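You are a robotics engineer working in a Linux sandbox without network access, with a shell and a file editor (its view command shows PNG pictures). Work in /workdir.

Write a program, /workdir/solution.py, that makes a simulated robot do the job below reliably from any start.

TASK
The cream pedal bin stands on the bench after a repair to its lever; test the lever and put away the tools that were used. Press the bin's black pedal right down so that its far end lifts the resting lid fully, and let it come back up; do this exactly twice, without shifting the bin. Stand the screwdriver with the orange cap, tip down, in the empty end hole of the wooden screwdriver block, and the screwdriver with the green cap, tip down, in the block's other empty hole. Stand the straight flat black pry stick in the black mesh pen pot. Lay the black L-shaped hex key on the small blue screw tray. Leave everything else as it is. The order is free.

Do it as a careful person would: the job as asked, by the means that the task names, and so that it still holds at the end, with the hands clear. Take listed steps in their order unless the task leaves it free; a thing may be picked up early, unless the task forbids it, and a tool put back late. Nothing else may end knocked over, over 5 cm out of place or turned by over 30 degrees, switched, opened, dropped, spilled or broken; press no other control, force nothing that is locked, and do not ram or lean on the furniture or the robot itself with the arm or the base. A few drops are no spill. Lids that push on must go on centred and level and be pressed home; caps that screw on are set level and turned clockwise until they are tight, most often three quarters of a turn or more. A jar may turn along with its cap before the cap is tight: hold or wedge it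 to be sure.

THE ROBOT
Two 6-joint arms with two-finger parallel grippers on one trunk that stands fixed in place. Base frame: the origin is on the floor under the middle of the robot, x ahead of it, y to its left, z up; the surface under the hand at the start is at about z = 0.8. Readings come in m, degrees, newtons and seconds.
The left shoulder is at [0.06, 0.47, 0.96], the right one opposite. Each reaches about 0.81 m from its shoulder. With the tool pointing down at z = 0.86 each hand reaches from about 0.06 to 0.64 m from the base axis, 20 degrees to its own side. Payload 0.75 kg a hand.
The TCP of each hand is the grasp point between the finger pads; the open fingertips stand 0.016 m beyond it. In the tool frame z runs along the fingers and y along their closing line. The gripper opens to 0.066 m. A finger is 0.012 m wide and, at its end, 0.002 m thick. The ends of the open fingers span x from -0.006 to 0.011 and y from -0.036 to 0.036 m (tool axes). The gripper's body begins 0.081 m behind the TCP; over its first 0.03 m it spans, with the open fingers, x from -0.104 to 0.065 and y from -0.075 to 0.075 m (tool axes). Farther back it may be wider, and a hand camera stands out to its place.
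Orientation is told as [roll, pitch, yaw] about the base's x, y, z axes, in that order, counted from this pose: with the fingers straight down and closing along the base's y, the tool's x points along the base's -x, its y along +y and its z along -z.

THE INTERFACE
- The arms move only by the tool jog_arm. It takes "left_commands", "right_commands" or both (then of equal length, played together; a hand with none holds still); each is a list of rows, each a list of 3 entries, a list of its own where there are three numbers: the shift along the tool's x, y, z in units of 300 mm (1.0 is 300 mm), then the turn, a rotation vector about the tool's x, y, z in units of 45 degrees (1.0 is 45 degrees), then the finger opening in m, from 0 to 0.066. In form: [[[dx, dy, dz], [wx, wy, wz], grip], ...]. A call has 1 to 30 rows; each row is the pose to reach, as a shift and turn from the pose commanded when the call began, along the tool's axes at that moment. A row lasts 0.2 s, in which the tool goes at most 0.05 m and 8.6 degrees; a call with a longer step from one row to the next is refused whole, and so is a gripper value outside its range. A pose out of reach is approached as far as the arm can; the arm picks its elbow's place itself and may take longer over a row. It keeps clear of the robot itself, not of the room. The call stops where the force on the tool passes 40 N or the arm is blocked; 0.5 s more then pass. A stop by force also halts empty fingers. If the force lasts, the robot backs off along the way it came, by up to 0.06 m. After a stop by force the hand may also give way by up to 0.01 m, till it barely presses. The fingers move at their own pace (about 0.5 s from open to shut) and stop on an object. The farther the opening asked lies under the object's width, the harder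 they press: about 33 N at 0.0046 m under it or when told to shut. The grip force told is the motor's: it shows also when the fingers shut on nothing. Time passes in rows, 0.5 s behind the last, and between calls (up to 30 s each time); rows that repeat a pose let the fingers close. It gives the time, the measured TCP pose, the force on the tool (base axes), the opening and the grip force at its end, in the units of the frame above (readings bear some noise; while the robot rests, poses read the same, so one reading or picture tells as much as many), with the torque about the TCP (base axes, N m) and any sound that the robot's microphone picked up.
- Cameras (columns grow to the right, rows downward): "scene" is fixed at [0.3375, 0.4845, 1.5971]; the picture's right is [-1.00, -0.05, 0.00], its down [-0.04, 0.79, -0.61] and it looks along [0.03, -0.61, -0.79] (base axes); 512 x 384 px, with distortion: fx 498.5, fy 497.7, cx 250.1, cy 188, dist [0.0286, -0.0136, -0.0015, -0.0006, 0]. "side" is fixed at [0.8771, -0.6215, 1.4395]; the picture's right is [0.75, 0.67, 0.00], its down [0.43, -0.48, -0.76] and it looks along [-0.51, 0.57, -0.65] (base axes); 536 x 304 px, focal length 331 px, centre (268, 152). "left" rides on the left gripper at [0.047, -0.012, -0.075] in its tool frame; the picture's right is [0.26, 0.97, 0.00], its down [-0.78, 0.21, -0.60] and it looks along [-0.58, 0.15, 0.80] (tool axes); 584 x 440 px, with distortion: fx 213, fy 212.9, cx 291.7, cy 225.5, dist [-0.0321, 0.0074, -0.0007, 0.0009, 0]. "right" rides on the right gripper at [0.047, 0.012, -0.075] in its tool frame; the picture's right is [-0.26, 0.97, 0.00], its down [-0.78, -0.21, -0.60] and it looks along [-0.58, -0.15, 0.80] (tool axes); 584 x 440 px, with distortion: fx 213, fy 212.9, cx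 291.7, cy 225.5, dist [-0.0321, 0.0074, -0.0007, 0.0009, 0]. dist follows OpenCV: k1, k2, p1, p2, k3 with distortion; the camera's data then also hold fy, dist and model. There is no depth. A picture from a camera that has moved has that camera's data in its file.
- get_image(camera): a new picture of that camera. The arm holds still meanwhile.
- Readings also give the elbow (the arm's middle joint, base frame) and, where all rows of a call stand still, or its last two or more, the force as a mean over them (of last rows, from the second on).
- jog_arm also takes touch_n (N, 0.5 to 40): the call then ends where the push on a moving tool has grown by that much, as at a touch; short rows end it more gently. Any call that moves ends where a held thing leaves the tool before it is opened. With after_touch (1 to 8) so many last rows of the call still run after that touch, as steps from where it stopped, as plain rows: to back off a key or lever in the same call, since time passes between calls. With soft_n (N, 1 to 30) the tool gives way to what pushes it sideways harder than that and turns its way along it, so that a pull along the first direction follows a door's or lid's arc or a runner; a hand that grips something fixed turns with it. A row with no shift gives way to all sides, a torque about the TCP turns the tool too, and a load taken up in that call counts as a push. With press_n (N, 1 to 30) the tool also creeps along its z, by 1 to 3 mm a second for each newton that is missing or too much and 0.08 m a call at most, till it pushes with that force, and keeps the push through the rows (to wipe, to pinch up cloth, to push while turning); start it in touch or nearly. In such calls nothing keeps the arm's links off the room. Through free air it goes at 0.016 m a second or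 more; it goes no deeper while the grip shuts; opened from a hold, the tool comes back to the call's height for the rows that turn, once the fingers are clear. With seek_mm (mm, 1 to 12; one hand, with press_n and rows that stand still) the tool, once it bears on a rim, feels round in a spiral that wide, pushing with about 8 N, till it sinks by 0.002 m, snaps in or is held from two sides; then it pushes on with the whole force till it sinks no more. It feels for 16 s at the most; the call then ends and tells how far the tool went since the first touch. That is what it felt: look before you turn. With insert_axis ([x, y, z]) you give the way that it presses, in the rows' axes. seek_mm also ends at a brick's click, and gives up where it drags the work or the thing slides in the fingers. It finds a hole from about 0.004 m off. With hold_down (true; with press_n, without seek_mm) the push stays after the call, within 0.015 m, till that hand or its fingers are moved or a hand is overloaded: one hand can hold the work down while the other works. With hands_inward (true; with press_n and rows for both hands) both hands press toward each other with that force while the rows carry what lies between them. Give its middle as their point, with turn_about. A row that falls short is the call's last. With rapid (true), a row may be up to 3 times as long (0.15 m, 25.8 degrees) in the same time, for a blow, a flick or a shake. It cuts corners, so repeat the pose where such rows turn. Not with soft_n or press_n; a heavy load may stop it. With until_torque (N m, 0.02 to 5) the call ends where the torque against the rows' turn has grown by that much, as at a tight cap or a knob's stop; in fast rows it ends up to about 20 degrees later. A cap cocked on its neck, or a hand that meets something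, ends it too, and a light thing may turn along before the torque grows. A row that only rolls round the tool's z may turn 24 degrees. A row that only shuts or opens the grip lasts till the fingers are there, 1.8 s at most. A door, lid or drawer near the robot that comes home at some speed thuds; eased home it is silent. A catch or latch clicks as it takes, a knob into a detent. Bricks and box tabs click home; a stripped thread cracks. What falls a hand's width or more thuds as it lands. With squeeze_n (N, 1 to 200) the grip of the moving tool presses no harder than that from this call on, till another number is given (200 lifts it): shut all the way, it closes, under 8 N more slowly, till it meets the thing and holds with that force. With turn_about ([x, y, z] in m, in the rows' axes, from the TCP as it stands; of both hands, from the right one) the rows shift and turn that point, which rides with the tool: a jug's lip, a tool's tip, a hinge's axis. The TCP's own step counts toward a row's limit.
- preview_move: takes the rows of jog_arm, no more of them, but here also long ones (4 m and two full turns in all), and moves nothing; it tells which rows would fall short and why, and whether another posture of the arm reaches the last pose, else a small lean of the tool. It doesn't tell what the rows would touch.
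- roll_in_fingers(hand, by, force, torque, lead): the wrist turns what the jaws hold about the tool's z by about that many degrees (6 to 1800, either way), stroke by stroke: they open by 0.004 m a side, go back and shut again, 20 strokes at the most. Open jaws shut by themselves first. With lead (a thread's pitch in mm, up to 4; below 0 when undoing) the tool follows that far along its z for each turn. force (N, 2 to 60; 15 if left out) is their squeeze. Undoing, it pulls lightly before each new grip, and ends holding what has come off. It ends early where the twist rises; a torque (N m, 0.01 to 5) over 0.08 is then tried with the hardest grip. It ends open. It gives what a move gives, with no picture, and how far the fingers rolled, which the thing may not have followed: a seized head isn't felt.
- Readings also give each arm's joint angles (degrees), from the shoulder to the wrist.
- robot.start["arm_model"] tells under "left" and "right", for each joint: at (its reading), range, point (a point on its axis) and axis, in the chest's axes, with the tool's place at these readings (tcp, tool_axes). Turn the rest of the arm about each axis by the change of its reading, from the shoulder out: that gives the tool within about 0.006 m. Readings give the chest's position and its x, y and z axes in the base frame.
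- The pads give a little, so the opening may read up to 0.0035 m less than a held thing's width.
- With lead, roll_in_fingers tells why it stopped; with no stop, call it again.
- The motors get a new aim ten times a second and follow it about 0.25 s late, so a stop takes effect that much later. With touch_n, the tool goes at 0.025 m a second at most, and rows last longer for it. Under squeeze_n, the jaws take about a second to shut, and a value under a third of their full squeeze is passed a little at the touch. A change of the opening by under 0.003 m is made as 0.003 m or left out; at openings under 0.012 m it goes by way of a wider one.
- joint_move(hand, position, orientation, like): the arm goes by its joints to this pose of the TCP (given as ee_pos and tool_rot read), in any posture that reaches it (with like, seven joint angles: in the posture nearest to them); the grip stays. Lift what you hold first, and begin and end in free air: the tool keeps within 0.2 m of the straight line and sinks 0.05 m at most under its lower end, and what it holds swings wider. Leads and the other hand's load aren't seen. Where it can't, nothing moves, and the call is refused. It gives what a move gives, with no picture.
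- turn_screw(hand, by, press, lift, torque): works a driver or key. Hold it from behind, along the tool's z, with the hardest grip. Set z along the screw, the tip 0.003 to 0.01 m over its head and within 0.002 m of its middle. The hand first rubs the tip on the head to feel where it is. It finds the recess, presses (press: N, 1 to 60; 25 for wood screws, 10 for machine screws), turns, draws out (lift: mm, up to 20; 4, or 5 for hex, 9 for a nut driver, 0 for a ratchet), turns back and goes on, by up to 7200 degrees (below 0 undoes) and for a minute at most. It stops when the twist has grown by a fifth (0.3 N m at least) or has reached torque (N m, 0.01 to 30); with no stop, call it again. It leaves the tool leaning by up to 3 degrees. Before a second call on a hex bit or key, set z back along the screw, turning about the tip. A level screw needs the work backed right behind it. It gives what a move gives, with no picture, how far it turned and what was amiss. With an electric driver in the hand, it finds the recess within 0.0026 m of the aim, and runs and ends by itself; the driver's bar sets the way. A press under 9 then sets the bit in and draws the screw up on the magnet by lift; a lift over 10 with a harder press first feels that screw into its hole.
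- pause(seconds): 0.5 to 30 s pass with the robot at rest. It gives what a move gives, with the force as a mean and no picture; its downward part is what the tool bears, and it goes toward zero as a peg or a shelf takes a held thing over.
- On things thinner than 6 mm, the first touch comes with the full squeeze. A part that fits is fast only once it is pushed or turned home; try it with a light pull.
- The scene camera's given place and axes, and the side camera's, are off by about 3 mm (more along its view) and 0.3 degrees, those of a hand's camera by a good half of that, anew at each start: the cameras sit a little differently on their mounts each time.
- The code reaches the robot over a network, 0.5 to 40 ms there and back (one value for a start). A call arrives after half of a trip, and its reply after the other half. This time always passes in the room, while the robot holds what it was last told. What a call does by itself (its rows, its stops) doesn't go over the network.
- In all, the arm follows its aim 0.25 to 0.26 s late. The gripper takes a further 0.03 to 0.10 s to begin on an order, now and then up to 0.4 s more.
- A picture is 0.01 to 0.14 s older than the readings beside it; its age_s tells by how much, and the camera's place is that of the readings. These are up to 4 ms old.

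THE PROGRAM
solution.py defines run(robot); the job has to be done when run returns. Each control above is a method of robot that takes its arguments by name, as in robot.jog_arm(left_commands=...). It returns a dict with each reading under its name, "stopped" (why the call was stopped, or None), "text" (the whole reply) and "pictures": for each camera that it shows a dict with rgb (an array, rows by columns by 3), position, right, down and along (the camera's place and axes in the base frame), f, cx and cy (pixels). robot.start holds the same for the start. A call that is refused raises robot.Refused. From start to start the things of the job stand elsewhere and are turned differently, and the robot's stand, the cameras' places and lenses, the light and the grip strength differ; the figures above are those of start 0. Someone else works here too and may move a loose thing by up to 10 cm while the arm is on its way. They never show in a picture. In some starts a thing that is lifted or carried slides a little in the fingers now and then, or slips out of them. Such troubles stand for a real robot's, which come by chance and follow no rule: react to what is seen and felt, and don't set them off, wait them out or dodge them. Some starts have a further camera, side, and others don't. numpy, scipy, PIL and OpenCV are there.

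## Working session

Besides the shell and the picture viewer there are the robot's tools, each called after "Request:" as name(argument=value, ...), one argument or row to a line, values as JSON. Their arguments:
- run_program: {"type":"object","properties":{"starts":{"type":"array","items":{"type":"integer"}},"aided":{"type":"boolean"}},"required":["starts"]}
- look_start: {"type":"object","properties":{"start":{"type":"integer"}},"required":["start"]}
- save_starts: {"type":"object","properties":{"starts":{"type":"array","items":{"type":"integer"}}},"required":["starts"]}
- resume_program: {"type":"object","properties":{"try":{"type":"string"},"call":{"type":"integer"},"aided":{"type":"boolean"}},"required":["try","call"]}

Start 0 reads:
clock: 0.0
left_ee_pos: [0.2766, 0.0875, 1.0836]
left_tool_rot: [0.6, 0.3, 0.0]
left_ft_force: [0.2, 0.1, -0.5]
left_moment: [-0.01, 0.04, -0.01]
left_gripper_width: 0.0661
left_grip_force: 0.1
left_joint angles: [60.5, 17.5, 0.0, 61.9, 0.1, 101.3, 60.4]
left_elbow: [0.133, 0.3419, 1.2281]
right_ee_pos: [0.3026, -0.1841, 1.0846]
right_tool_rot: [-0.5, 0.3, 0.0]
right_ft_force: [0.0, 0.2, 1.1]
right_moment: [-0.03, 0.0, -0.03]
right_gripper_width: 0.0661
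right_grip_force: 0.0
right_joint angles: [49.7, 3.6, 0.0, 80.9, 0.0, 96.1, 49.6]
right_elbow: [0.1112, -0.41, 1.2559]
chest position: [0.0001, -0.0001, 0.96]
chest axes: [[1.0, -0.0002, 0.0], [0.0002, 1.0, 0.0], [0.0, 0.0, 1.0]]
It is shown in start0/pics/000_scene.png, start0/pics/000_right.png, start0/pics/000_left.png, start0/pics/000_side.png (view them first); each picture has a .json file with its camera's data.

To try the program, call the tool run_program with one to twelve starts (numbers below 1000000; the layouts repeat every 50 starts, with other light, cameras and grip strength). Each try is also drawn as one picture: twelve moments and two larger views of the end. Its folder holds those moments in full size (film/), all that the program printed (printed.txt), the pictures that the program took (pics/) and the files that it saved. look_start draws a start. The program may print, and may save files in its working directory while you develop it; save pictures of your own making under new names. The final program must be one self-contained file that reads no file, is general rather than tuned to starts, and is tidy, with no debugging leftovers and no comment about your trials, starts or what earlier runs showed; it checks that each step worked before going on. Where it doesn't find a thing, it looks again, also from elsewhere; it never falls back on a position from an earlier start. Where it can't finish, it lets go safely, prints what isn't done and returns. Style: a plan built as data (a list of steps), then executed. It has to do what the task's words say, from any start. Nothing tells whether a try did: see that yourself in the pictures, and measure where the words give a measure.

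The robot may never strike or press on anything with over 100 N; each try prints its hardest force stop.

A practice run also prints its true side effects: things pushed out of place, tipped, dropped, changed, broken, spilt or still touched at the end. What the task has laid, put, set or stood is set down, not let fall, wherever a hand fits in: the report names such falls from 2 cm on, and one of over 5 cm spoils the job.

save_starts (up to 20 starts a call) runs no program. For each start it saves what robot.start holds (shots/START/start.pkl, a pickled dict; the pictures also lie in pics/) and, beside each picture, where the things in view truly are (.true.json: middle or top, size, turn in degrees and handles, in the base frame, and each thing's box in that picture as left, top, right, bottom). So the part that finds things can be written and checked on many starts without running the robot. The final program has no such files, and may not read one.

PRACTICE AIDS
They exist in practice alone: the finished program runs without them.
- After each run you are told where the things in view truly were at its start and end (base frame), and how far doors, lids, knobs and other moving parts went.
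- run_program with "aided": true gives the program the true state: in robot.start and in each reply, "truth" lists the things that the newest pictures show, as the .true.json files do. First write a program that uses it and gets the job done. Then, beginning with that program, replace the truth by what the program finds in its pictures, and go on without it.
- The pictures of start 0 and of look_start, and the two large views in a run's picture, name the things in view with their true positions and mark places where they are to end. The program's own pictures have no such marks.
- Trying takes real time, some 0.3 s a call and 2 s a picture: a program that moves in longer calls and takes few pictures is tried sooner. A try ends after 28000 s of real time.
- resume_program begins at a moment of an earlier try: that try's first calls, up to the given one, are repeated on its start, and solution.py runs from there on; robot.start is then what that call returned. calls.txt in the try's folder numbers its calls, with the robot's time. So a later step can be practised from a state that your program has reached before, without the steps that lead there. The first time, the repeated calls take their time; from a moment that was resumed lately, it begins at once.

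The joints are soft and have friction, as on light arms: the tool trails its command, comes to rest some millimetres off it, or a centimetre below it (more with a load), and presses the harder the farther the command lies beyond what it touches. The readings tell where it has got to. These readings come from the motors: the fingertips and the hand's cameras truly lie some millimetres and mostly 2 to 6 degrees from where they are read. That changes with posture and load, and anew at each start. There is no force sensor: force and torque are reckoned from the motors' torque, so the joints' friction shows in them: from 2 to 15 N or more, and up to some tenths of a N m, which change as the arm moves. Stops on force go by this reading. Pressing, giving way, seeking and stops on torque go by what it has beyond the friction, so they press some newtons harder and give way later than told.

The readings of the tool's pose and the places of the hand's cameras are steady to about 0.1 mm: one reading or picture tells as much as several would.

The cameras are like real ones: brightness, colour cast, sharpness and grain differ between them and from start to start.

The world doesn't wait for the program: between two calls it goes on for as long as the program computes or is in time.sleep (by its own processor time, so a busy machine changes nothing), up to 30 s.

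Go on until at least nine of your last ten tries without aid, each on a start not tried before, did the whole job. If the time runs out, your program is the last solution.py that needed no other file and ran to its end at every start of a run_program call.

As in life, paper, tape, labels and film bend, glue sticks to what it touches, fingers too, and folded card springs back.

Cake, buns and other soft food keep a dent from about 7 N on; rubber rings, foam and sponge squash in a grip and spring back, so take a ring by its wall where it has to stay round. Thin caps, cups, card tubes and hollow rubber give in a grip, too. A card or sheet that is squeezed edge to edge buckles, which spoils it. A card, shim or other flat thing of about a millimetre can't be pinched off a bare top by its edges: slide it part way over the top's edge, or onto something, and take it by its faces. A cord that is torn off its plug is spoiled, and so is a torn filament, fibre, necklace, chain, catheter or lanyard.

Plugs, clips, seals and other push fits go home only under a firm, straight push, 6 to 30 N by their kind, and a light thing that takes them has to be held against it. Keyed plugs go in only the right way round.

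```bash
cd /workdir; ls -laR . | head -50; cat start0/pics/*.json; nproc; free -g; python3 -c "import cv2, scipy, numpy; print(cv2.__version__, scipy.__version__, numpy.__version__)"; pip list 2>/dev/null
```

```text
.:
total 16
drwxr-xr-x  4 agent agent 4096 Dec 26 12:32 .
drwxr-xr-x 22 root  root  4096 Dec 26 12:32 ..
drwxr-xr-x  2 agent agent 4096 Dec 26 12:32 pics
drwxr-xr-x  3 agent agent 4096 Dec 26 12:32 start0

./pics:
total 8
drwxr-xr-x 2 agent agent 4096 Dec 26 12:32 .
drwxr-xr-x 4 agent agent 4096 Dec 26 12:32 ..

./start0:
total 12
drwxr-xr-x 3 agent agent 4096 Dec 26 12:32 .
drwxr-xr-x 4 agent agent 4096 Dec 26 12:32 ..
drwxr-xr-x 2 agent agent 4096 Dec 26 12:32 pics

./start0/pics:
total 1164
drwxr-xr-x 2 agent agent   4096 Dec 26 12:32 .
drwxr-xr-x 3 agent agent   4096 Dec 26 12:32 ..
-rw-r--r-- 1 agent agent    273 Jan  1  1970 000_left.json
-rw-r--r-- 1 agent agent 284995 Jan  1  1970 000_left.png
-rw-r--r-- 1 agent agent    277 Jan  1  1970 000_right.json
-rw-r--r-- 1 agent agent 333255 Jan  1  1970 000_right.png
-rw-r--r-- 1 agent agent    279 Jan  1  1970 000_scene.json
-rw-r--r-- 1 agent agent 274211 Jan  1  1970 000_scene.png
-rw-r--r-- 1 agent agent    198 Jan  1  1970 000_side.json
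-rw-r--r-- 1 agent agent 267241 Jan  1  1970 000_side.png
{"position": [0.23, 0.0727, 1.159], "right": [-0.256, 0.9666, 0.0101], "down": [0.7784, 0.1999, 0.5951], "along": [0.5732, 0.1602, -0.8035], "f": 213.0, "cx": 291.7, "cy": 225.5, "fy": 212.9, "dist": [-0.0321, 0.0074, -0.0007, 0.0009, 0], "model": "radial", "age_s": 0.039}{"position": [0.256, -0.1713, 1.1604], "right": [0.2546, 0.967, -0.0094], "down": [0.7787, -0.1993, 0.5949], "along": [0.5734, -0.1589, -0.8037], "f": 213.0, "cx": 291.7, "cy": 225.5, "fy": 212.9, "dist": [-0.0321, 0.0074, -0.0007, 0.0009, 0], "model": "radial", "age_s": 0.03}{"position": [0.3375, 0.4845, 1.5971], "right": [-0.9988, -0.0484, 0.0], "down": [-0.0383, 0.7906, -0.6111], "along": [0.0296, -0.6104, -0.7915], "f": 498.5, "cx": 250.1, "cy": 188.0, "fy": 497.7, "dist": [0.0286, -0.0136, -0.0015, -0.0006, 0], "model": "radial", "age_s": 0.099}{"position": [0.8771, -0.6215, 1.4395], "right": [0.7462, 0.6657, 0.0], "down": [0.4321, -0.4844, -0.7607], "along": [-0.5064, 0.5677, -0.6491], "f": 331.2, "cx": 268.0, "cy": 152.0, "age_s": 0.088}2
               total        used        free      shared  buff/cache   available
Mem:               3           0           3           0           0           3
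Swap:              0           0           0
4.12.0 1.16.1 2.3.5
```

View /workdir/start0/pics/000_scene.png

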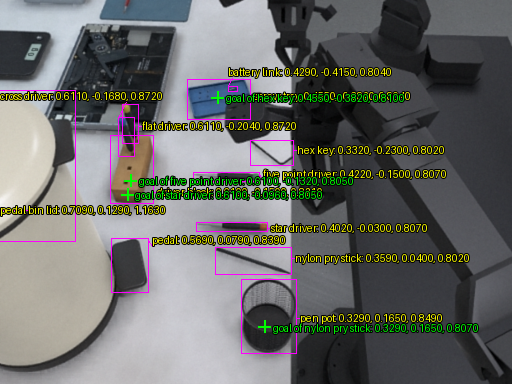

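View /workdir/start0/pics/000_right.png

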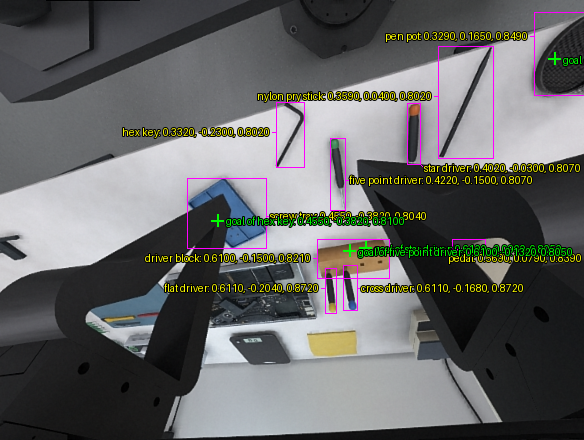

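View /workdir/start0/pics/000_left.png

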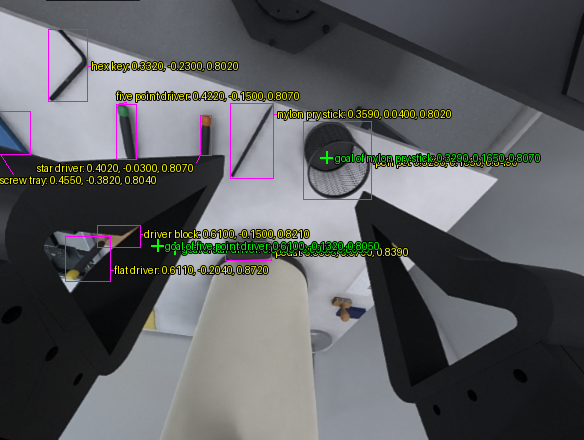

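View /workdir/start0/pics/000_side.png

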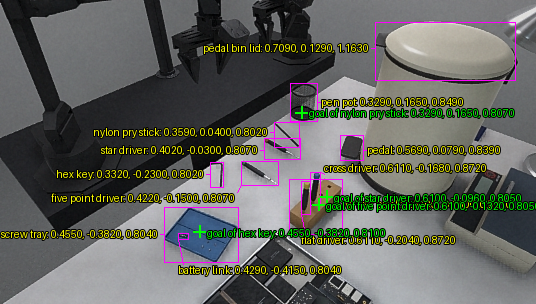

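Request:
save_starts(
  starts=[0,1,2,3,4,5,6,7,8,9,10,11,12,13,14,15,16,17,18,19],
)

```text
shots/0: start.pkl, pics/000_scene.true.json, pics/000_right.true.json, pics/000_left.true.json, pics/000_side.true.json
shots/1: start.pkl, pics/000_scene.true.json, pics/000_right.true.json, pics/000_left.true.json, pics/000_side.true.json
shots/2: start.pkl, pics/000_scene.true.json, pics/000_right.true.json, pics/000_left.true.json, pics/000_side.true.json
shots/3: start.pkl, pics/000_scene.true.json, pics/000_right.true.json, pics/000_left.true.json, pics/000_side.true.json
shots/4: start.pkl, pics/000_scene.true.json, pics/000_right.true.json, pics/000_left.true.json, pics/000_side.true.json
shots/5: start.pkl, pics/000_scene.true.json, pics/000_right.true.json, pics/000_left.true.json, pics/000_side.true.json
shots/6: start.pkl, pics/000_scene.true.json, pics/000_right.true.json, pics/000_left.true.json, pics/000_side.true.json
shots/7: start.pkl, pics/000_scene.true.json, pics/000_right.true.json, pics/000_left.true.json, pics/000_side.true.json
shots/8: start.pkl, pics/000_scene.true.json, pics/000_right.true.json, pics/000_left.true.json, pics/000_side.true.json
shots/9: start.pkl, pics/000_scene.true.json, pics/000_right.true.json, pics/000_left.true.json, pics/000_side.true.json
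shots/10: start.pkl, pics/000_scene.true.json, pics/000_right.true.json, pics/000_left.true.json, pics/000_side.true.json
shots/11: start.pkl, pics/000_scene.true.json, pics/000_right.true.json, pics/000_left.true.json, pics/000_side.true.json
shots/12: start.pkl, pics/000_scene.true.json, pics/000_right.true.json, pics/000_left.true.json, pics/000_side.true.json
shots/13: start.pkl, pics/000_scene.true.json, pics/000_right.true.json, pics/000_left.true.json, pics/000_side.true.json
shots/14: start.pkl, pics/000_scene.true.json, pics/000_right.true.json, pics/000_left.true.json, pics/000_side.true.json
shots/15: start.pkl, pics/000_scene.true.json, pics/000_right.true.json, pics/000_left.true.json, pics/000_side.true.json
shots/16: start.pkl, pics/000_scene.true.json, pics/000_right.true.json, pics/000_left.true.json, pics/000_side.true.json
shots/17: start.pkl, pics/000_scene.true.json, pics/000_right.true.json, pics/000_left.true.json, pics/000_side.true.json
shots/18: start.pkl, pics/000_scene.true.json, pics/000_right.true.json, pics/000_left.true.json, pics/000_side.true.json
shots/19: start.pkl, pics/000_scene.true.json, pics/000_right.true.json, pics/000_left.true.json, pics/000_side.true.json
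```

```bash
cd /workdir; ls -R shots/0 shots/1; cat shots/0/pics/000_scene.true.json; echo; python3 -c "
import pickle, pprint
d=pickle.load(open('shots/0/start.pkl','rb'))
for k,v in d.items():
    if k=='pictures':
        for c,p in v.items():
            print(c,{a:(b if a!='rgb' else b.shape) for a,b in p.items()})
    else: print(k, repr(v))
"
```

```text
shots/0:
pics
start.pkl

shots/0/pics:
000_left.json
000_left.png
000_left.true.json
000_right.json
000_right.png
000_right.true.json
000_scene.json
000_scene.png
000_scene.true.json
000_side.json
000_side.png
000_side.true.json

shots/1:
pics
start.pkl

shots/1/pics:
000_left.json
000_left.png
000_left.true.json
000_right.json
000_right.png
000_right.true.json
000_scene.json
000_scene.png
000_scene.true.json
000_side.json
000_side.png
000_side.true.json
{"time_s": 0.0, "things": [{"name": "star driver", "centre": [0.402, -0.03, 0.807], "size": [0.014, 0.014, 0.135], "yaw": -90.0, "tilt": 90, "foot_top_z": [0.8, 0.814], "box": [196, 222, 267, 231]}, {"name": "orange driver's hole", "top": [0.61, -0.096, 0.805], "size": [0.008, 0.008], "yaw": -90.0}, {"name": "five point driver", "centre": [0.422, -0.15, 0.807], "size": [0.014, 0.014, 0.135], "yaw": -90.0, "tilt": 90, "foot_top_z": [0.8, 0.814], "box": [193, 172, 259, 181]}, {"name": "green driver's hole", "top": [0.61, -0.132, 0.805], "size": [0.008, 0.008], "yaw": -90.0}, {"name": "nylon pry stick", "centre": [0.359, 0.04, 0.802], "size": [0.142, 0.006, 0.004], "yaw": 162.0, "tilt": 0, "foot_top_z": [0.8, 0.804], "box": [215, 247, 291, 274]}, {"name": "pen pot", "centre": [0.329, 0.165, 0.849], "size": [0.08, 0.08, 0.098], "yaw": -157.0, "tilt": 0, "foot_top_z": [0.8, 0.898], "box": [241, 279, 296, 353]}, {"name": "hex key", "centre": [0.332, -0.23, 0.802], "size":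 [0.095, 0.036, 0.005], "yaw": 136.0, "tilt": 0, "foot_top_z": [0.8, 0.805], "handles": [[0.349, -0.226, 0.802]], "box": [250, 140, 293, 165]}, {"name": "screw tray", "centre": [0.455, -0.382, 0.804], "size": [0.14, 0.1, 0.009], "yaw": -163.0, "tilt": 0, "foot_top_z": [0.8, 0.809], "box": [187, 79, 250, 119]}, {"name": "pedal", "centre": [0.569, 0.079, 0.839], "handles": [[0.566, 0.078, 0.844]], "moves": "turns", "axis": [0.34, -0.94, 0.0], "pivot": [0.799, 0.162, 0.836], "now": -0.0, "shut_open": [0.0, 6.0], "box": [111, 238, 148, 292]}, {"name": "flat driver", "centre": [0.611, -0.204, 0.872], "size": [0.014, 0.014, 0.135], "yaw": -90.0, "tilt": 1, "foot_top_z": [0.805, 0.94], "box": [122, 104, 138, 143]}, {"name": "cross driver", "centre": [0.611, -0.168, 0.872], "size": [0.014, 0.014, 0.135], "yaw": -90.0, "tilt": 1, "foot_top_z": [0.805, 0.94], "box": [118, 117, 134, 156]}, {"name": "battery link", "centre": [0.429, -0.415, 0.804], "size": [0.021, 0.008, 0.002], "yaw": -155.0, "tilt": 0, "foot_top_z": [0.803, 0.805], "box": [228, 86, 237, 91]}, {"name": "driver block", "centre": [0.61, -0.15, 0.821], "size": [0.144, 0.052, 0.042], "yaw": -90.0, "tilt": 0, "foot_top_z": [0.8, 0.842], "box": [110, 135, 153, 203]}, {"name": "pedal bin lid", "centre": [0.709, 0.129, 1.163], "handles": [[0.581, 0.083, 1.151]], "moves": "turns", "axis": [-0.34, 0.94, 0.0], "pivot": [0.827, 0.173, 1.149], "now": -0.0, "shut_open": [0.0, 94.0], "box": [-17, 90, 75, 241]}]}
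stopped None
text 'clock: 0.0\nleft_ee_pos: [0.2766, 0.0875, 1.0836]\nleft_tool_rot: [0.6, 0.3, 0.0]\nleft_ft_force: [0.2, 0.1, -0.5]\nleft_moment: [-0.01, 0.04, -0.01]\nleft_gripper_width: 0.0661\nleft_grip_force: 0.1\nleft_joint angles: [60.5, 17.5, 0.0, 61.9, 0.1, 101.3, 60.4]\nleft_elbow: [0.133, 0.3419, 1.2281]\nright_ee_pos: [0.3026, -0.1841, 1.0846]\nright_tool_rot: [-0.5, 0.3, 0.0]\nright_ft_force: [0.0, 0.2, 1.1]\nright_moment: [-0.03, 0.0, -0.03]\nright_gripper_width: 0.0661\nright_grip_force: 0.0\nright_joint angles: [49.7, 3.6, 0.0, 80.9, 0.0, 96.1, 49.6]\nright_elbow: [0.1112, -0.41, 1.2559]\nchest position: [0.0001, -0.0001, 0.96]\nchest axes: [[1.0, -0.0002, 0.0], [0.0002, 1.0, 0.0], [0.0, 0.0, 1.0]]'
clock 0.0
left_ee_pos [0.2766, 0.0875, 1.0836]
left_tool_rot [0.6, 0.3, 0.0]
left_ft_force [0.2, 0.1, -0.5]
left_moment [-0.01, 0.04, -0.01]
left_gripper_width 0.0661
left_grip_force 0.1
left_joint angles [60.5, 17.5, 0.0, 61.9, 0.1, 101.3, 60.4]
left_elbow [0.133, 0.3419, 1.2281]
right_ee_pos [0.3026, -0.1841, 1.0846]
right_tool_rot [-0.5, 0.3, 0.0]
right_ft_force [0.0, 0.2, 1.1]
right_moment [-0.03, 0.0, -0.03]
right_gripper_width 0.0661
right_grip_force 0.0
right_joint angles [49.7, 3.6, 0.0, 80.9, 0.0, 96.1, 49.6]
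right_elbow [0.1112, -0.41, 1.2559]
chest position [0.0001, -0.0001, 0.96]
chest axes [[1.0, -0.0002, 0.0], [0.0002, 1.0, 0.0], [0.0, 0.0, 1.0]]
scene {'position': array([0.3375, 0.4845, 1.5971]), 'right': array([-0.9988, -0.0484,  0.    ]), 'down': array([-0.0383,  0.7906, -0.6111]), 'along': array([ 0.0296, -0.6104, -0.7915]), 'f': 498.5, 'cx': 250.1, 'cy': 188.0, 'fy': 497.7, 'dist': array([ 0.0286, -0.0136, -0.0015, -0.0006,  0.    ]), 'model': 'radial', 'age_s': 0.099, 'rgb': (384, 512, 3)}
right {'position': array([ 0.256 , -0.1713,  1.1604]), 'right': array([ 0.2546,  0.967 , -0.0094]), 'down': array([ 0.7787, -0.1993,  0.5949]), 'along': array([ 0.5734, -0.1589, -0.8037]), 'f': 213.0, 'cx': 291.7, 'cy': 225.5, 'fy': 212.9, 'dist': array([-0.0321,  0.0074, -0.0007,  0.0009,  0.    ]), 'model': 'radial', 'age_s': 0.03, 'rgb': (440, 584, 3)}
left {'position': array([0.23  , 0.0727, 1.159 ]), 'right': array([-0.256 ,  0.9666,  0.0101]), 'down': array([0.7784, 0.1999, 0.5951]), 'along': array([ 0.5732,  0.1602, -0.8035]), 'f': 213.0, 'cx': 291.7, 'cy': 225.5, 'fy': 212.9, 'dist': array([-0.0321,  0.0074, -0.0007,  0.0009,  0.    ]), 'model': 'radial', 'age_s': 0.039, 'rgb': (440, 584, 3)}
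side {'position': array([ 0.8771, -0.6215,  1.4395]), 'right': array([0.7462, 0.6657, 0.    ]), 'down': array([ 0.4321, -0.4844, -0.7607]), 'along': array([-0.5064,  0.5677, -0.6491]), 'f': 331.2, 'cx': 268.0, 'cy': 152.0, 'age_s': 0.088, 'rgb': (304, 536, 3)}
arm_model {'left': {'at': [60.46, 17.51, 0.0, 61.89, 0.05, 101.27, 60.4], 'range': [[-175.0, 175.0], [-104.0, 70.0], [0.0, 0.0], [2.0, 178.0], [-175.0, 175.0], [-105.0, 126.0], [-175.0, 175.0]], 'point': [[0.06, 0.47, -0.0481], [0.06, 0.47, 0.0], [0.06, 0.47, 0.0], [0.1325, 0.342, 0.2682], [0.2295, 0.171, 0.305], [0.2779, 0.0855, 0.3234], [0.2772, 0.0865, 0.2186]], 'axis': [[0.0, 0.0, -1.0], [0.87, 0.4931, 0.0], [0.0, 0.0, 0.0], [0.87, 0.4931, 0.0], [-0.4847, 0.8551, -0.184], [0.8701, 0.4929, -0.0009], [0.0065, -0.0097, 0.9999]], 'slides': [False, False, False, False, False, False, False], 'tcp': [0.2767, 0.0875, 0.1236], 'tool_axes': [[-1.0, 0.0004, 0.0057], [0.0005, 1.0, 0.0097], [-0.0057, 0.0097, -0.9999]]}, 'right': {'at': [49.69, 3.63, 0.0, 80.86, -0.02, 96.11, 49.58], 'range': [[-175.0, 175.0], [-104.0, 70.0], [0.0, 0.0], [2.0, 178.0], [-175.0, 175.0], [-105.0, 126.0], [-175.0, 175.0]], 'point': [[0.06, -0.47, -0.048], [0.06, -0.47, 0.0], [0.06, -0.47, 0.0], [0.1107, -0.4102, 0.2956], [0.2395, -0.2584, 0.3148], [0.3039, -0.1825, 0.3244], [0.3032, -0.1833, 0.2197]], 'axis': [[0.0, 0.0, 1.0], [-0.7626, 0.6469, 0.0], [0.0, 0.0, 0.0], [-0.7626, 0.6469, 0.0], [0.6439, 0.7591, 0.096], [-0.7626, 0.6469, -0.0004], [-0.0065, -0.0082, -0.9999]], 'slides': [False, False, False, False, False, False, False], 'tcp': [0.3027, -0.1841, 0.1247], 'tool_axes': [[-1.0, -0.001, 0.0057], [-0.0011, 1.0, -0.0082], [-0.0057, -0.0082, -1.0]]}}
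```

Request:
save_starts(
  starts=[20,21,22,23,24,25,26,27,28,29,30,31,32,33,34,35,36,37,38,39],
)

```text
shots/20: start.pkl, pics/000_scene.true.json, pics/000_right.true.json, pics/000_left.true.json, pics/000_side.true.json
shots/21: start.pkl, pics/000_scene.true.json, pics/000_right.true.json, pics/000_left.true.json, pics/000_side.true.json
shots/22: start.pkl, pics/000_scene.true.json, pics/000_right.true.json, pics/000_left.true.json, pics/000_side.true.json
shots/23: start.pkl, pics/000_scene.true.json, pics/000_right.true.json, pics/000_left.true.json, pics/000_side.true.json
shots/24: start.pkl, pics/000_scene.true.json, pics/000_right.true.json, pics/000_left.true.json, pics/000_side.true.json
shots/25: start.pkl, pics/000_scene.true.json, pics/000_right.true.json, pics/000_left.true.json, pics/000_side.true.json
shots/26: start.pkl, pics/000_scene.true.json, pics/000_right.true.json, pics/000_left.true.json, pics/000_side.true.json
shots/27: start.pkl, pics/000_scene.true.json, pics/000_right.true.json, pics/000_left.true.json, pics/000_side.true.json
shots/28: start.pkl, pics/000_scene.true.json, pics/000_right.true.json, pics/000_left.true.json, pics/000_side.true.json
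shots/29: start.pkl, pics/000_scene.true.json, pics/000_right.true.json, pics/000_left.true.json, pics/000_side.true.json
shots/30: start.pkl, pics/000_scene.true.json, pics/000_right.true.json, pics/000_left.true.json, pics/000_side.true.json
shots/31: start.pkl, pics/000_scene.true.json, pics/000_right.true.json, pics/000_left.true.json, pics/000_side.true.json
shots/32: start.pkl, pics/000_scene.true.json, pics/000_right.true.json, pics/000_left.true.json, pics/000_side.true.json
shots/33: start.pkl, pics/000_scene.true.json, pics/000_right.true.json, pics/000_left.true.json, pics/000_side.true.json
shots/34: start.pkl, pics/000_scene.true.json, pics/000_right.true.json, pics/000_left.true.json, pics/000_side.true.json
shots/35: start.pkl, pics/000_scene.true.json, pics/000_right.true.json, pics/000_left.true.json, pics/000_side.true.json
shots/36: start.pkl, pics/000_scene.true.json, pics/000_right.true.json, pics/000_left.true.json, pics/000_side.true.json
shots/37: start.pkl, pics/000_scene.true.json, pics/000_right.true.json, pics/000_left.true.json, pics/000_side.true.json
shots/38: start.pkl, pics/000_scene.true.json, pics/000_right.true.json, pics/000_left.true.json, pics/000_side.true.json
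shots/39: start.pkl, pics/000_scene.true.json, pics/000_right.true.json, pics/000_left.true.json, pics/000_side.true.json
```

```bash
cd /workdir; mkdir -p dev; cat > dev/sheet.py <<'E'
import cv2, numpy as np, sys, os
cam=sys.argv[1]; ids=[int(a) for a in sys.argv[3:]]
ims=[]
for i in ids:
    p=f'shots/{i}/pics/000_{cam}.png'
    im=cv2.imread(p) if os.path.exists(p) else np.zeros((384,512,3),np.uint8)
    im=cv2.resize(im,(512,384)) if im.shape[:2]!=(384,512) else im
    cv2.putText(im,str(i),(5,20),0,0.7,(0,0,255),2)
    ims.append(im)
while len(ims)%3: ims.append(np.zeros_like(ims[0]))
cv2.imwrite(sys.argv[2],np.vstack([np.hstack(ims[i:i+3]) for i in range(0,len(ims),3)]))
E
python3 dev/sheet.py scene dev/s0.png 0 1 2 3 4 5 6 7 8; python3 dev/sheet.py scene dev/s1.png 9 10 11 12 13 14 15 16 17
python3 - <<'E'
import json,glob,pickle
for i in range(20):
    T={}
    for f in glob.glob(f'shots/{i}/pics/*.true.json'):
        for t in json.load(open(f))['things']: T[t['name']]=t
    d=pickle.load(open(f'shots/{i}/start.pkl','rb'))
    print(i,list(d['pictures']), d['chest position'], d['pictures']['scene']['position'], d['pictures']['scene']['rgb'].shape, d['left_ee_pos'], d['right_ee_pos'])
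    print('   ',' | '.join(f"{n[:7]} {t.get('centre',t.get('top'))} {t.get('yaw',t.get('axis'))}" for n,t in T.items() if n not in ('battery link','flat driver','cross driver')))
E
```

```text
0 ['scene', 'right', 'left', 'side'] [0.0001, -0.0001, 0.96] [0.3375 0.4845 1.5971] (384, 512, 3) [0.2766, 0.0875, 1.0836] [0.3026, -0.1841, 1.0846]
    star dr [0.402, -0.03, 0.807] -90.0 | orange  [0.61, -0.096, 0.805] -90.0 | five po [0.422, -0.15, 0.807] -90.0 | green d [0.61, -0.132, 0.805] -90.0 | nylon p [0.359, 0.04, 0.802] 162.0 | pen pot [0.329, 0.165, 0.849] -157.0 | hex key [0.332, -0.23, 0.802] 136.0 | screw t [0.455, -0.382, 0.804] -163.0 | pedal [0.569, 0.079, 0.839] [0.34, -0.94, 0.0] | driver  [0.61, -0.15, 0.821] -90.0 | pedal b [0.709, 0.129, 1.163] [-0.34, 0.94, 0.0]
1 ['scene', 'right', 'left', 'side'] [0.0002, -0.0, 0.96] [0.4662 0.5145 1.5044] (384, 512, 3) [0.2707, 0.1058, 1.0844] [0.3011, -0.1863, 1.0847]
    star dr [0.403, 0.02, 0.807] -90.0 | orange  [0.61, -0.046, 0.805] -90.0 | five po [0.423, -0.1, 0.807] -90.0 | green d [0.61, -0.082, 0.805] -90.0 | nylon p [0.325, 0.123, 0.802] -122.0 | pen pot [0.455, 0.106, 0.849] 155.0 | hex key [0.511, -0.15, 0.802] 8.0 | screw t [0.396, -0.309, 0.804] -18.0 | pedal [0.569, 0.129, 0.839] [0.34, -0.94, 0.0] | driver  [0.61, -0.1, 0.821] -90.0
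2 ['scene', 'right', 'left', 'side'] [0.0001, -0.0, 0.9598] [-0.324  -0.6578  1.4591] (384, 512, 3) [0.2842, 0.0607, 1.0834] [0.3471, -0.2341, 1.0851]
    star dr [0.303, -0.03, 0.807] -90.0 | orange  [0.51, -0.096, 0.805] -90.0 | five po [0.323, -0.15, 0.807] -90.0 | green d [0.51, -0.132, 0.805] -90.0 | nylon p [0.354, 0.054, 0.802] 146.0 | pen pot [0.263, 0.235, 0.849] -164.0 | hex key [0.276, -0.271, 0.802] -4.0 | screw t [0.39, -0.469, 0.804] -106.0 | pedal [0.469, 0.079, 0.839] [0.34, -0.94, 0.0] | driver  [0.51, -0.15, 0.821] -90.0 | pedal b [0.609, 0.13, 1.163] [-0.34, 0.94, 0.0] | pedal b [0.61, 0.13, 0.972] -70.0 | laptop [0.613, -0.45, 0.813] -90.0
3 ['scene', 'right', 'left', 'side'] [-0.0001, 0.0001, 0.9599] [0.414  0.7663 1.4514] (384, 512, 3) [0.3007, 0.1877, 1.085] [0.27, -0.1065, 1.0839]
    star dr [0.353, 0.07, 0.807] -90.0 | orange  [0.56, 0.004, 0.805] -90.0 | five po [0.372, -0.05, 0.807] -90.0 | green d [0.56, -0.032, 0.805] -90.0 | nylon p [0.353, 0.221, 0.802] -25.0 | pen pot [0.367, 0.347, 0.849] -177.0 | hex key [0.451, -0.157, 0.802] -129.0 | screw t [0.417, -0.312, 0.804] 129.0 | pedal [0.519, 0.179, 0.839] [0.34, -0.94, 0.0] | pedal b [0.659, 0.23, 1.163] [-0.34, 0.94, 0.0] | driver  [0.56, -0.05, 0.821] -90.0 | pedal b [0.66, 0.23, 0.972] -70.0
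4 ['scene', 'right', 'left', 'side'] [-0.0001, -0.0, 0.9599] [ 0.7553 -0.1089  1.6834] (384, 512, 3) [0.2801, 0.0761, 1.0832] [0.3961, -0.4699, 1.0791]
    star dr [0.303, 0.02, 0.807] -90.0 | orange  [0.51, -0.046, 0.805] -90.0 | five po [0.323, -0.1, 0.807] -90.0 | green d [0.51, -0.082, 0.805] -90.0 | nylon p [0.246, -0.025, 0.802] -17.0 | pen pot [0.278, 0.238, 0.849] -59.0 | hex key [0.25, -0.215, 0.802] -97.0 | screw t [0.372, -0.211, 0.804] -84.0 | pedal [0.469, 0.129, 0.839] [0.34, -0.94, 0.0] | laptop [0.613, -0.4, 0.813] -90.0 | pedal b [0.609, 0.18, 1.163] [-0.34, 0.94, 0.0] | left-ch [0.634, -0.453, 0.825] -59.0 | laptop  [0.611, -0.4, 0.802] [0.0, -1.0, 0.0]
5 ['scene', 'right', 'left', 'side'] [-0.0, 0.0001, 0.9599] [ 0.3857 -1.0569  1.7916] (384, 512, 3) [0.2832, 0.0628, 1.0836] [0.2957, -0.1954, 1.1173]
    star dr [0.353, 0.02, 0.807] -90.0 | orange  [0.56, -0.046, 0.805] -90.0 | five po [0.373, -0.1, 0.807] -90.0 | green d [0.56, -0.082, 0.805] -90.0 | nylon p [0.355, 0.13, 0.802] 46.0 | pen pot [0.331, 0.248, 0.849] 164.0 | hex key [0.262, -0.2, 0.802] -92.0 | screw t [0.39, -0.405, 0.804] 59.0 | pedal [0.519, 0.129, 0.839] [0.34, -0.94, 0.0] | pedal b [0.659, 0.18, 1.163] [-0.34, 0.94, 0.0] | driver  [0.56, -0.1, 0.821] -90.0 | pedal b [0.66, 0.18, 0.972] -70.0
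6 ['scene', 'right', 'left', 'side'] [-0.0, 0.0002, 0.96] [ 0.374  -0.7724  1.4388] (384, 512, 3) [0.2791, 0.0806, 1.105] [0.2631, -0.1225, 1.0842]
    star dr [0.353, 0.02, 0.807] -90.0 | orange  [0.56, -0.046, 0.805] -90.0 | five po [0.372, -0.1, 0.807] -90.0 | green d [0.56, -0.082, 0.805] -90.0 | nylon p [0.28, 0.039, 0.802] -90.0 | pen pot [0.372, 0.206, 0.849] -107.0 | hex key [0.421, -0.193, 0.802] 83.0 | screw t [0.307, -0.343, 0.804] 25.0 | pedal [0.519, 0.129, 0.839] [0.34, -0.94, 0.0] | pedal b [0.659, 0.18, 1.163] [-0.34, 0.94, 0.0] | driver  [0.56, -0.1, 0.821] -90.0 | pedal b [0.66, 0.18, 0.972] -70.0
7 ['scene', 'right', 'left', 'side'] [-0.0001, 0.0001, 0.96] [ 0.74   -0.4246  1.7403] (384, 512, 3) [0.2763, 0.0892, 1.0841] [0.3357, -0.2503, 1.0849]
    star dr [0.303, -0.03, 0.807] -90.0 | orange  [0.51, -0.096, 0.805] -90.0 | five po [0.323, -0.15, 0.807] -90.0 | green d [0.51, -0.132, 0.805] -90.0 | nylon p [0.276, 0.092, 0.802] -170.0 | pen pot [0.328, 0.304, 0.849] 123.0 | hex key [0.244, -0.229, 0.802] 75.0 | screw t [0.415, -0.445, 0.804] 99.0 | pedal [0.469, 0.079, 0.839] [0.34, -0.94, 0.0] | driver  [0.51, -0.15, 0.821] -90.0 | pedal b [0.609, 0.13, 1.163] [-0.34, 0.94, 0.0] | pedal b [0.61, 0.13, 0.972] -70.0 | laptop [0.613, -0.45, 0.813] -90.0
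8 ['scene', 'right', 'left', 'side'] [0.0001, 0.0001, 0.9599] [0.4297 0.4817 1.5023] (384, 512, 3) [0.2863, 0.0473, 1.0832] [0.3464, -0.2352, 1.0847]
    star dr [0.353, -0.03, 0.807] -90.0 | orange  [0.56, -0.096, 0.805] -90.0 | five po [0.373, -0.15, 0.807] -90.0 | green d [0.56, -0.132, 0.805] -90.0 | nylon p [0.274, 0.07, 0.802] 110.0 | pen pot [0.374, 0.097, 0.849] -19.0 | hex key [0.338, -0.191, 0.802] -1.0 | screw t [0.362, -0.412, 0.804] 111.0 | pedal [0.519, 0.079, 0.839] [0.34, -0.94, 0.0] | driver  [0.56, -0.15, 0.821] -90.0 | pedal b [0.659, 0.13, 1.163] [-0.34, 0.94, 0.0] | pedal b [0.66, 0.13, 0.972] -70.0 | laptop [0.663, -0.45, 0.813] -90.0
9 ['scene', 'right', 'left', 'side'] [-0.0001, 0.0001, 0.9601] [0.2904 0.627  1.5438] (384, 512, 3) [0.2705, 0.1059, 1.1239] [0.2718, -0.101, 1.0837]
    star dr [0.403, 0.02, 0.807] -90.0 | orange  [0.61, -0.046, 0.805] -90.0 | five po [0.423, -0.1, 0.807] -90.0 | green d [0.61, -0.082, 0.805] -90.0 | nylon p [0.412, 0.147, 0.802] -179.0 | pen pot [0.393, 0.32, 0.849] -174.0 | hex key [0.445, -0.04, 0.802] 20.0 | screw t [0.34, -0.286, 0.804] 110.0 | pedal [0.569, 0.129, 0.839] [0.34, -0.94, 0.0] | driver  [0.61, -0.1, 0.821] -90.0 | pedal b [0.709, 0.18, 1.163] [-0.34, 0.94, 0.0]
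10 ['scene', 'right', 'left', 'side'] [-0.0001, -0.0001, 0.96] [0.3086 0.543  1.65  ] (384, 512, 3) [0.2627, 0.1234, 1.0847] [0.2696, -0.1063, 1.0846]
    star dr [0.353, 0.07, 0.807] -90.0 | orange  [0.56, 0.004, 0.805] -90.0 | five po [0.372, -0.05, 0.807] -90.0 | green d [0.56, -0.032, 0.805] -90.0 | nylon p [0.32, 0.157, 0.802] -17.0 | pen pot [0.357, 0.284, 0.849] 154.0 | hex key [0.288, -0.155, 0.802] 80.0 | screw t [0.418, -0.289, 0.804] 2.0 | pedal [0.519, 0.179, 0.839] [0.34, -0.94, 0.0] | driver  [0.56, -0.05, 0.821] -90.0 | pedal b [0.659, 0.23, 1.163] [-0.34, 0.94, 0.0]
11 ['scene', 'right', 'left', 'side'] [-0.0001, -0.0001, 0.9598] [0.3706 0.723  1.53  ] (384, 512, 3) [0.2605, 0.1275, 1.0842] [0.3094, -0.1725, 1.0842]
    star dr [0.353, 0.02, 0.807] -90.0 | orange  [0.56, -0.046, 0.805] -90.0 | five po [0.373, -0.1, 0.807] -90.0 | green d [0.56, -0.082, 0.805] -90.0 | nylon p [0.318, 0.172, 0.802] -44.0 | pen pot [0.283, 0.337, 0.849] 108.0 | hex key [0.288, -0.27, 0.802] -161.0 | screw t [0.423, -0.327, 0.804] -1.0 | pedal [0.519, 0.129, 0.839] [0.34, -0.94, 0.0] | driver  [0.56, -0.1, 0.821] -90.0 | pedal b [0.659, 0.18, 1.163] [-0.34, 0.94, 0.0]
12 ['scene', 'right', 'left', 'side'] [-0.0, 0.0001, 0.9597] [-0.2843 -0.5164  1.4621] (384, 512, 3) [0.2838, 0.0623, 1.0829] [0.3815, -0.2698, 1.0845]
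    star dr [0.352, -0.03, 0.807] -90.0 | orange  [0.56, -0.096, 0.805] -90.0 | five po [0.372, -0.15, 0.807] -90.0 | green d [0.56, -0.132, 0.805] -90.0 | nylon p [0.366, -0.093, 0.802] -6.0 | pen pot [0.341, 0.042, 0.849] -161.0 | hex key [0.272, -0.332, 0.802] -96.0 | screw t [0.44, -0.332, 0.804] -27.0 | pedal [0.519, 0.079, 0.839] [0.34, -0.94, 0.0] | driver  [0.56, -0.15, 0.821] -90.0 | pedal b [0.659, 0.13, 1.163] [-0.34, 0.94, 0.0] | laptop [0.663, -0.45, 0.813] -90.0 | pedal b [0.66, 0.13, 0.972] -70.0
13 ['scene', 'right', 'left', 'side'] [0.0001, -0.0001, 0.9599] [-0.3382 -0.5379  1.5095] (384, 512, 3) [0.2803, 0.0743, 1.0835] [0.3025, -0.1851, 1.0848]
    star dr [0.353, -0.03, 0.807] -90.0 | orange  [0.56, -0.096, 0.805] -90.0 | five po [0.373, -0.15, 0.807] -90.0 | green d [0.56, -0.132, 0.805] -90.0 | nylon p [0.308, 0.028, 0.802] 30.0 | pen pot [0.305, 0.226, 0.849] 100.0 | hex key [0.366, -0.204, 0.802] -12.0 | screw t [0.451, -0.462, 0.804] -103.0 | pedal [0.519, 0.079, 0.839] [0.34, -0.94, 0.0] | driver  [0.56, -0.15, 0.821] -90.0 | pedal b [0.659, 0.13, 1.163] [-0.34, 0.94, 0.0] | pedal b [0.66, 0.13, 0.972] -70.0
14 ['scene', 'right', 'left', 'side'] [-0.0, 0.0001, 0.9599] [-0.2422 -0.5519  1.5344] (384, 512, 3) [0.2852, 0.0539, 1.0833] [0.3015, -0.1858, 1.0844]
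    star dr [0.353, 0.02, 0.807] -90.0 | orange  [0.56, -0.046, 0.805] -90.0 | five po [0.372, -0.1, 0.807] -90.0 | green d [0.56, -0.082, 0.805] -90.0 | nylon p [0.299, 0.085, 0.802] -6.0 | pen pot [0.272, 0.258, 0.849] -96.0 | hex key [0.328, -0.289, 0.802] 11.0 | screw t [0.39, -0.414, 0.804] 75.0 | pedal [0.519, 0.129, 0.839] [0.34, -0.94, 0.0] | driver  [0.56, -0.1, 0.821] -90.0 | pedal b [0.659, 0.18, 1.163] [-0.34, 0.94, 0.0] | pedal b [0.66, 0.18, 0.972] -70.0
15 ['scene', 'right', 'left', 'side'] [0.0, -0.0002, 0.9601] [0.3559 0.6732 1.511 ] (384, 512, 3) [0.312, 0.1683, 1.0846] [0.2829, -0.0635, 1.0833]
    star dr [0.403, 0.17, 0.807] -90.0 | orange  [0.61, 0.104, 0.805] -90.0 | five po [0.423, 0.05, 0.807] -90.0 | green d [0.61, 0.068, 0.805] -90.0 | nylon p [0.398, 0.102, 0.802] 174.0 | pen pot [0.435, 0.291, 0.849] -61.0 | hex key [0.356, -0.09, 0.802] 52.0 | screw t [0.435, -0.265, 0.804] 41.0 | pedal [0.569, 0.279, 0.839] [0.34, -0.94, 0.0] | driver  [0.61, 0.05, 0.821] -90.0 | pedal b [0.709, 0.33, 1.163] [-0.34, 0.94, 0.0]
16 ['scene', 'right', 'left', 'side'] [-0.0001, 0.0, 0.96] [-0.8582 -0.7471  2.1086] (384, 512, 3) [0.289, 0.0273, 1.0831] [0.3176, -0.2723, 1.1228]
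    star dr [0.302, -0.03, 0.807] -90.0 | orange  [0.51, -0.096, 0.805] -90.0 | five po [0.322, -0.15, 0.807] -90.0 | green d [0.51, -0.132, 0.805] -90.0 | nylon p [0.215, 0.079, 0.802] 78.0 | pen pot [0.316, 0.25, 0.849] -136.0 | hex key [0.294, -0.34, 0.802] -176.0 | screw t [0.382, -0.463, 0.804] 21.0 | pedal [0.469, 0.079, 0.839] [0.34, -0.94, 0.0] | pedal b [0.609, 0.13, 1.163] [-0.34, 0.94, 0.0] | driver  [0.51, -0.15, 0.821] -90.0 | pedal b [0.61, 0.13, 0.972] -70.0 | laptop [0.613, -0.45, 0.813] -90.0
17 ['scene', 'right', 'left', 'side'] [-0.0, -0.0, 0.9601] [0.3281 0.673  1.9049] (384, 512, 3) [0.2701, 0.1066, 1.0846] [0.26, -0.1283, 1.0847]
    star dr [0.353, 0.02, 0.807] -90.0 | orange  [0.56, -0.046, 0.805] -90.0 | five po [0.372, -0.1, 0.807] -90.0 | green d [0.56, -0.082, 0.805] -90.0 | nylon p [0.349, 0.083, 0.802] -8.0 | pen pot [0.321, 0.203, 0.849] 119.0 | hex key [0.405, -0.18, 0.802] -5.0 | screw t [0.366, -0.365, 0.804] 161.0 | pedal [0.519, 0.129, 0.839] [0.34, -0.94, 0.0] | driver  [0.56, -0.1, 0.821] -90.0 | pedal b [0.659, 0.18, 1.163] [-0.34, 0.94, 0.0]
18 ['scene', 'right', 'left', 'side'] [0.0, 0.0, 0.9602] [ 0.3214 -0.6816  1.466 ] (384, 512, 3) [0.3462, 0.235, 1.0846] [0.2849, -0.0566, 1.1052]
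    star dr [0.353, 0.12, 0.807] -90.0 | orange  [0.56, 0.054, 0.805] -90.0 | five po [0.373, 0.0, 0.807] -90.0 | green d [0.56, 0.018, 0.805] -90.0 | nylon p [0.384, 0.217, 0.802] -104.0 | pen pot [0.394, 0.392, 0.849] -86.0 | hex key [0.403, -0.121, 0.802] -100.0 | screw t [0.328, -0.288, 0.804] 4.0 | pedal [0.519, 0.229, 0.839] [0.34, -0.94, 0.0] | pedal b [0.659, 0.28, 1.163] [-0.34, 0.94, 0.0] | pedal b [0.66, 0.28, 0.972] -70.0 | driver  [0.56, 0.0, 0.821] -90.0 | fault n [0.45, 0.55, 0.8] -90.0
19 ['scene', 'right', 'left', 'side'] [-0.0001, 0.0, 0.9599] [ 0.8982 -0.1086  1.6572] (384, 512, 3) [0.2806, 0.0729, 1.0827] [0.3098, -0.1711, 1.0848]
    star dr [0.403, 0.02, 0.807] -90.0 | orange  [0.61, -0.046, 0.805] -90.0 | five po [0.423, -0.1, 0.807] -90.0 | green d [0.61, -0.082, 0.805] -90.0 | nylon p [0.371, -0.041, 0.802] -18.0 | pen pot [0.352, 0.172, 0.849] -106.0 | hex key [0.442, -0.16, 0.802] 158.0 | screw t [0.481, -0.367, 0.804] 163.0 | pedal [0.569, 0.129, 0.839] [0.34, -0.94, 0.0] | driver  [0.61, -0.1, 0.821] -90.0
```

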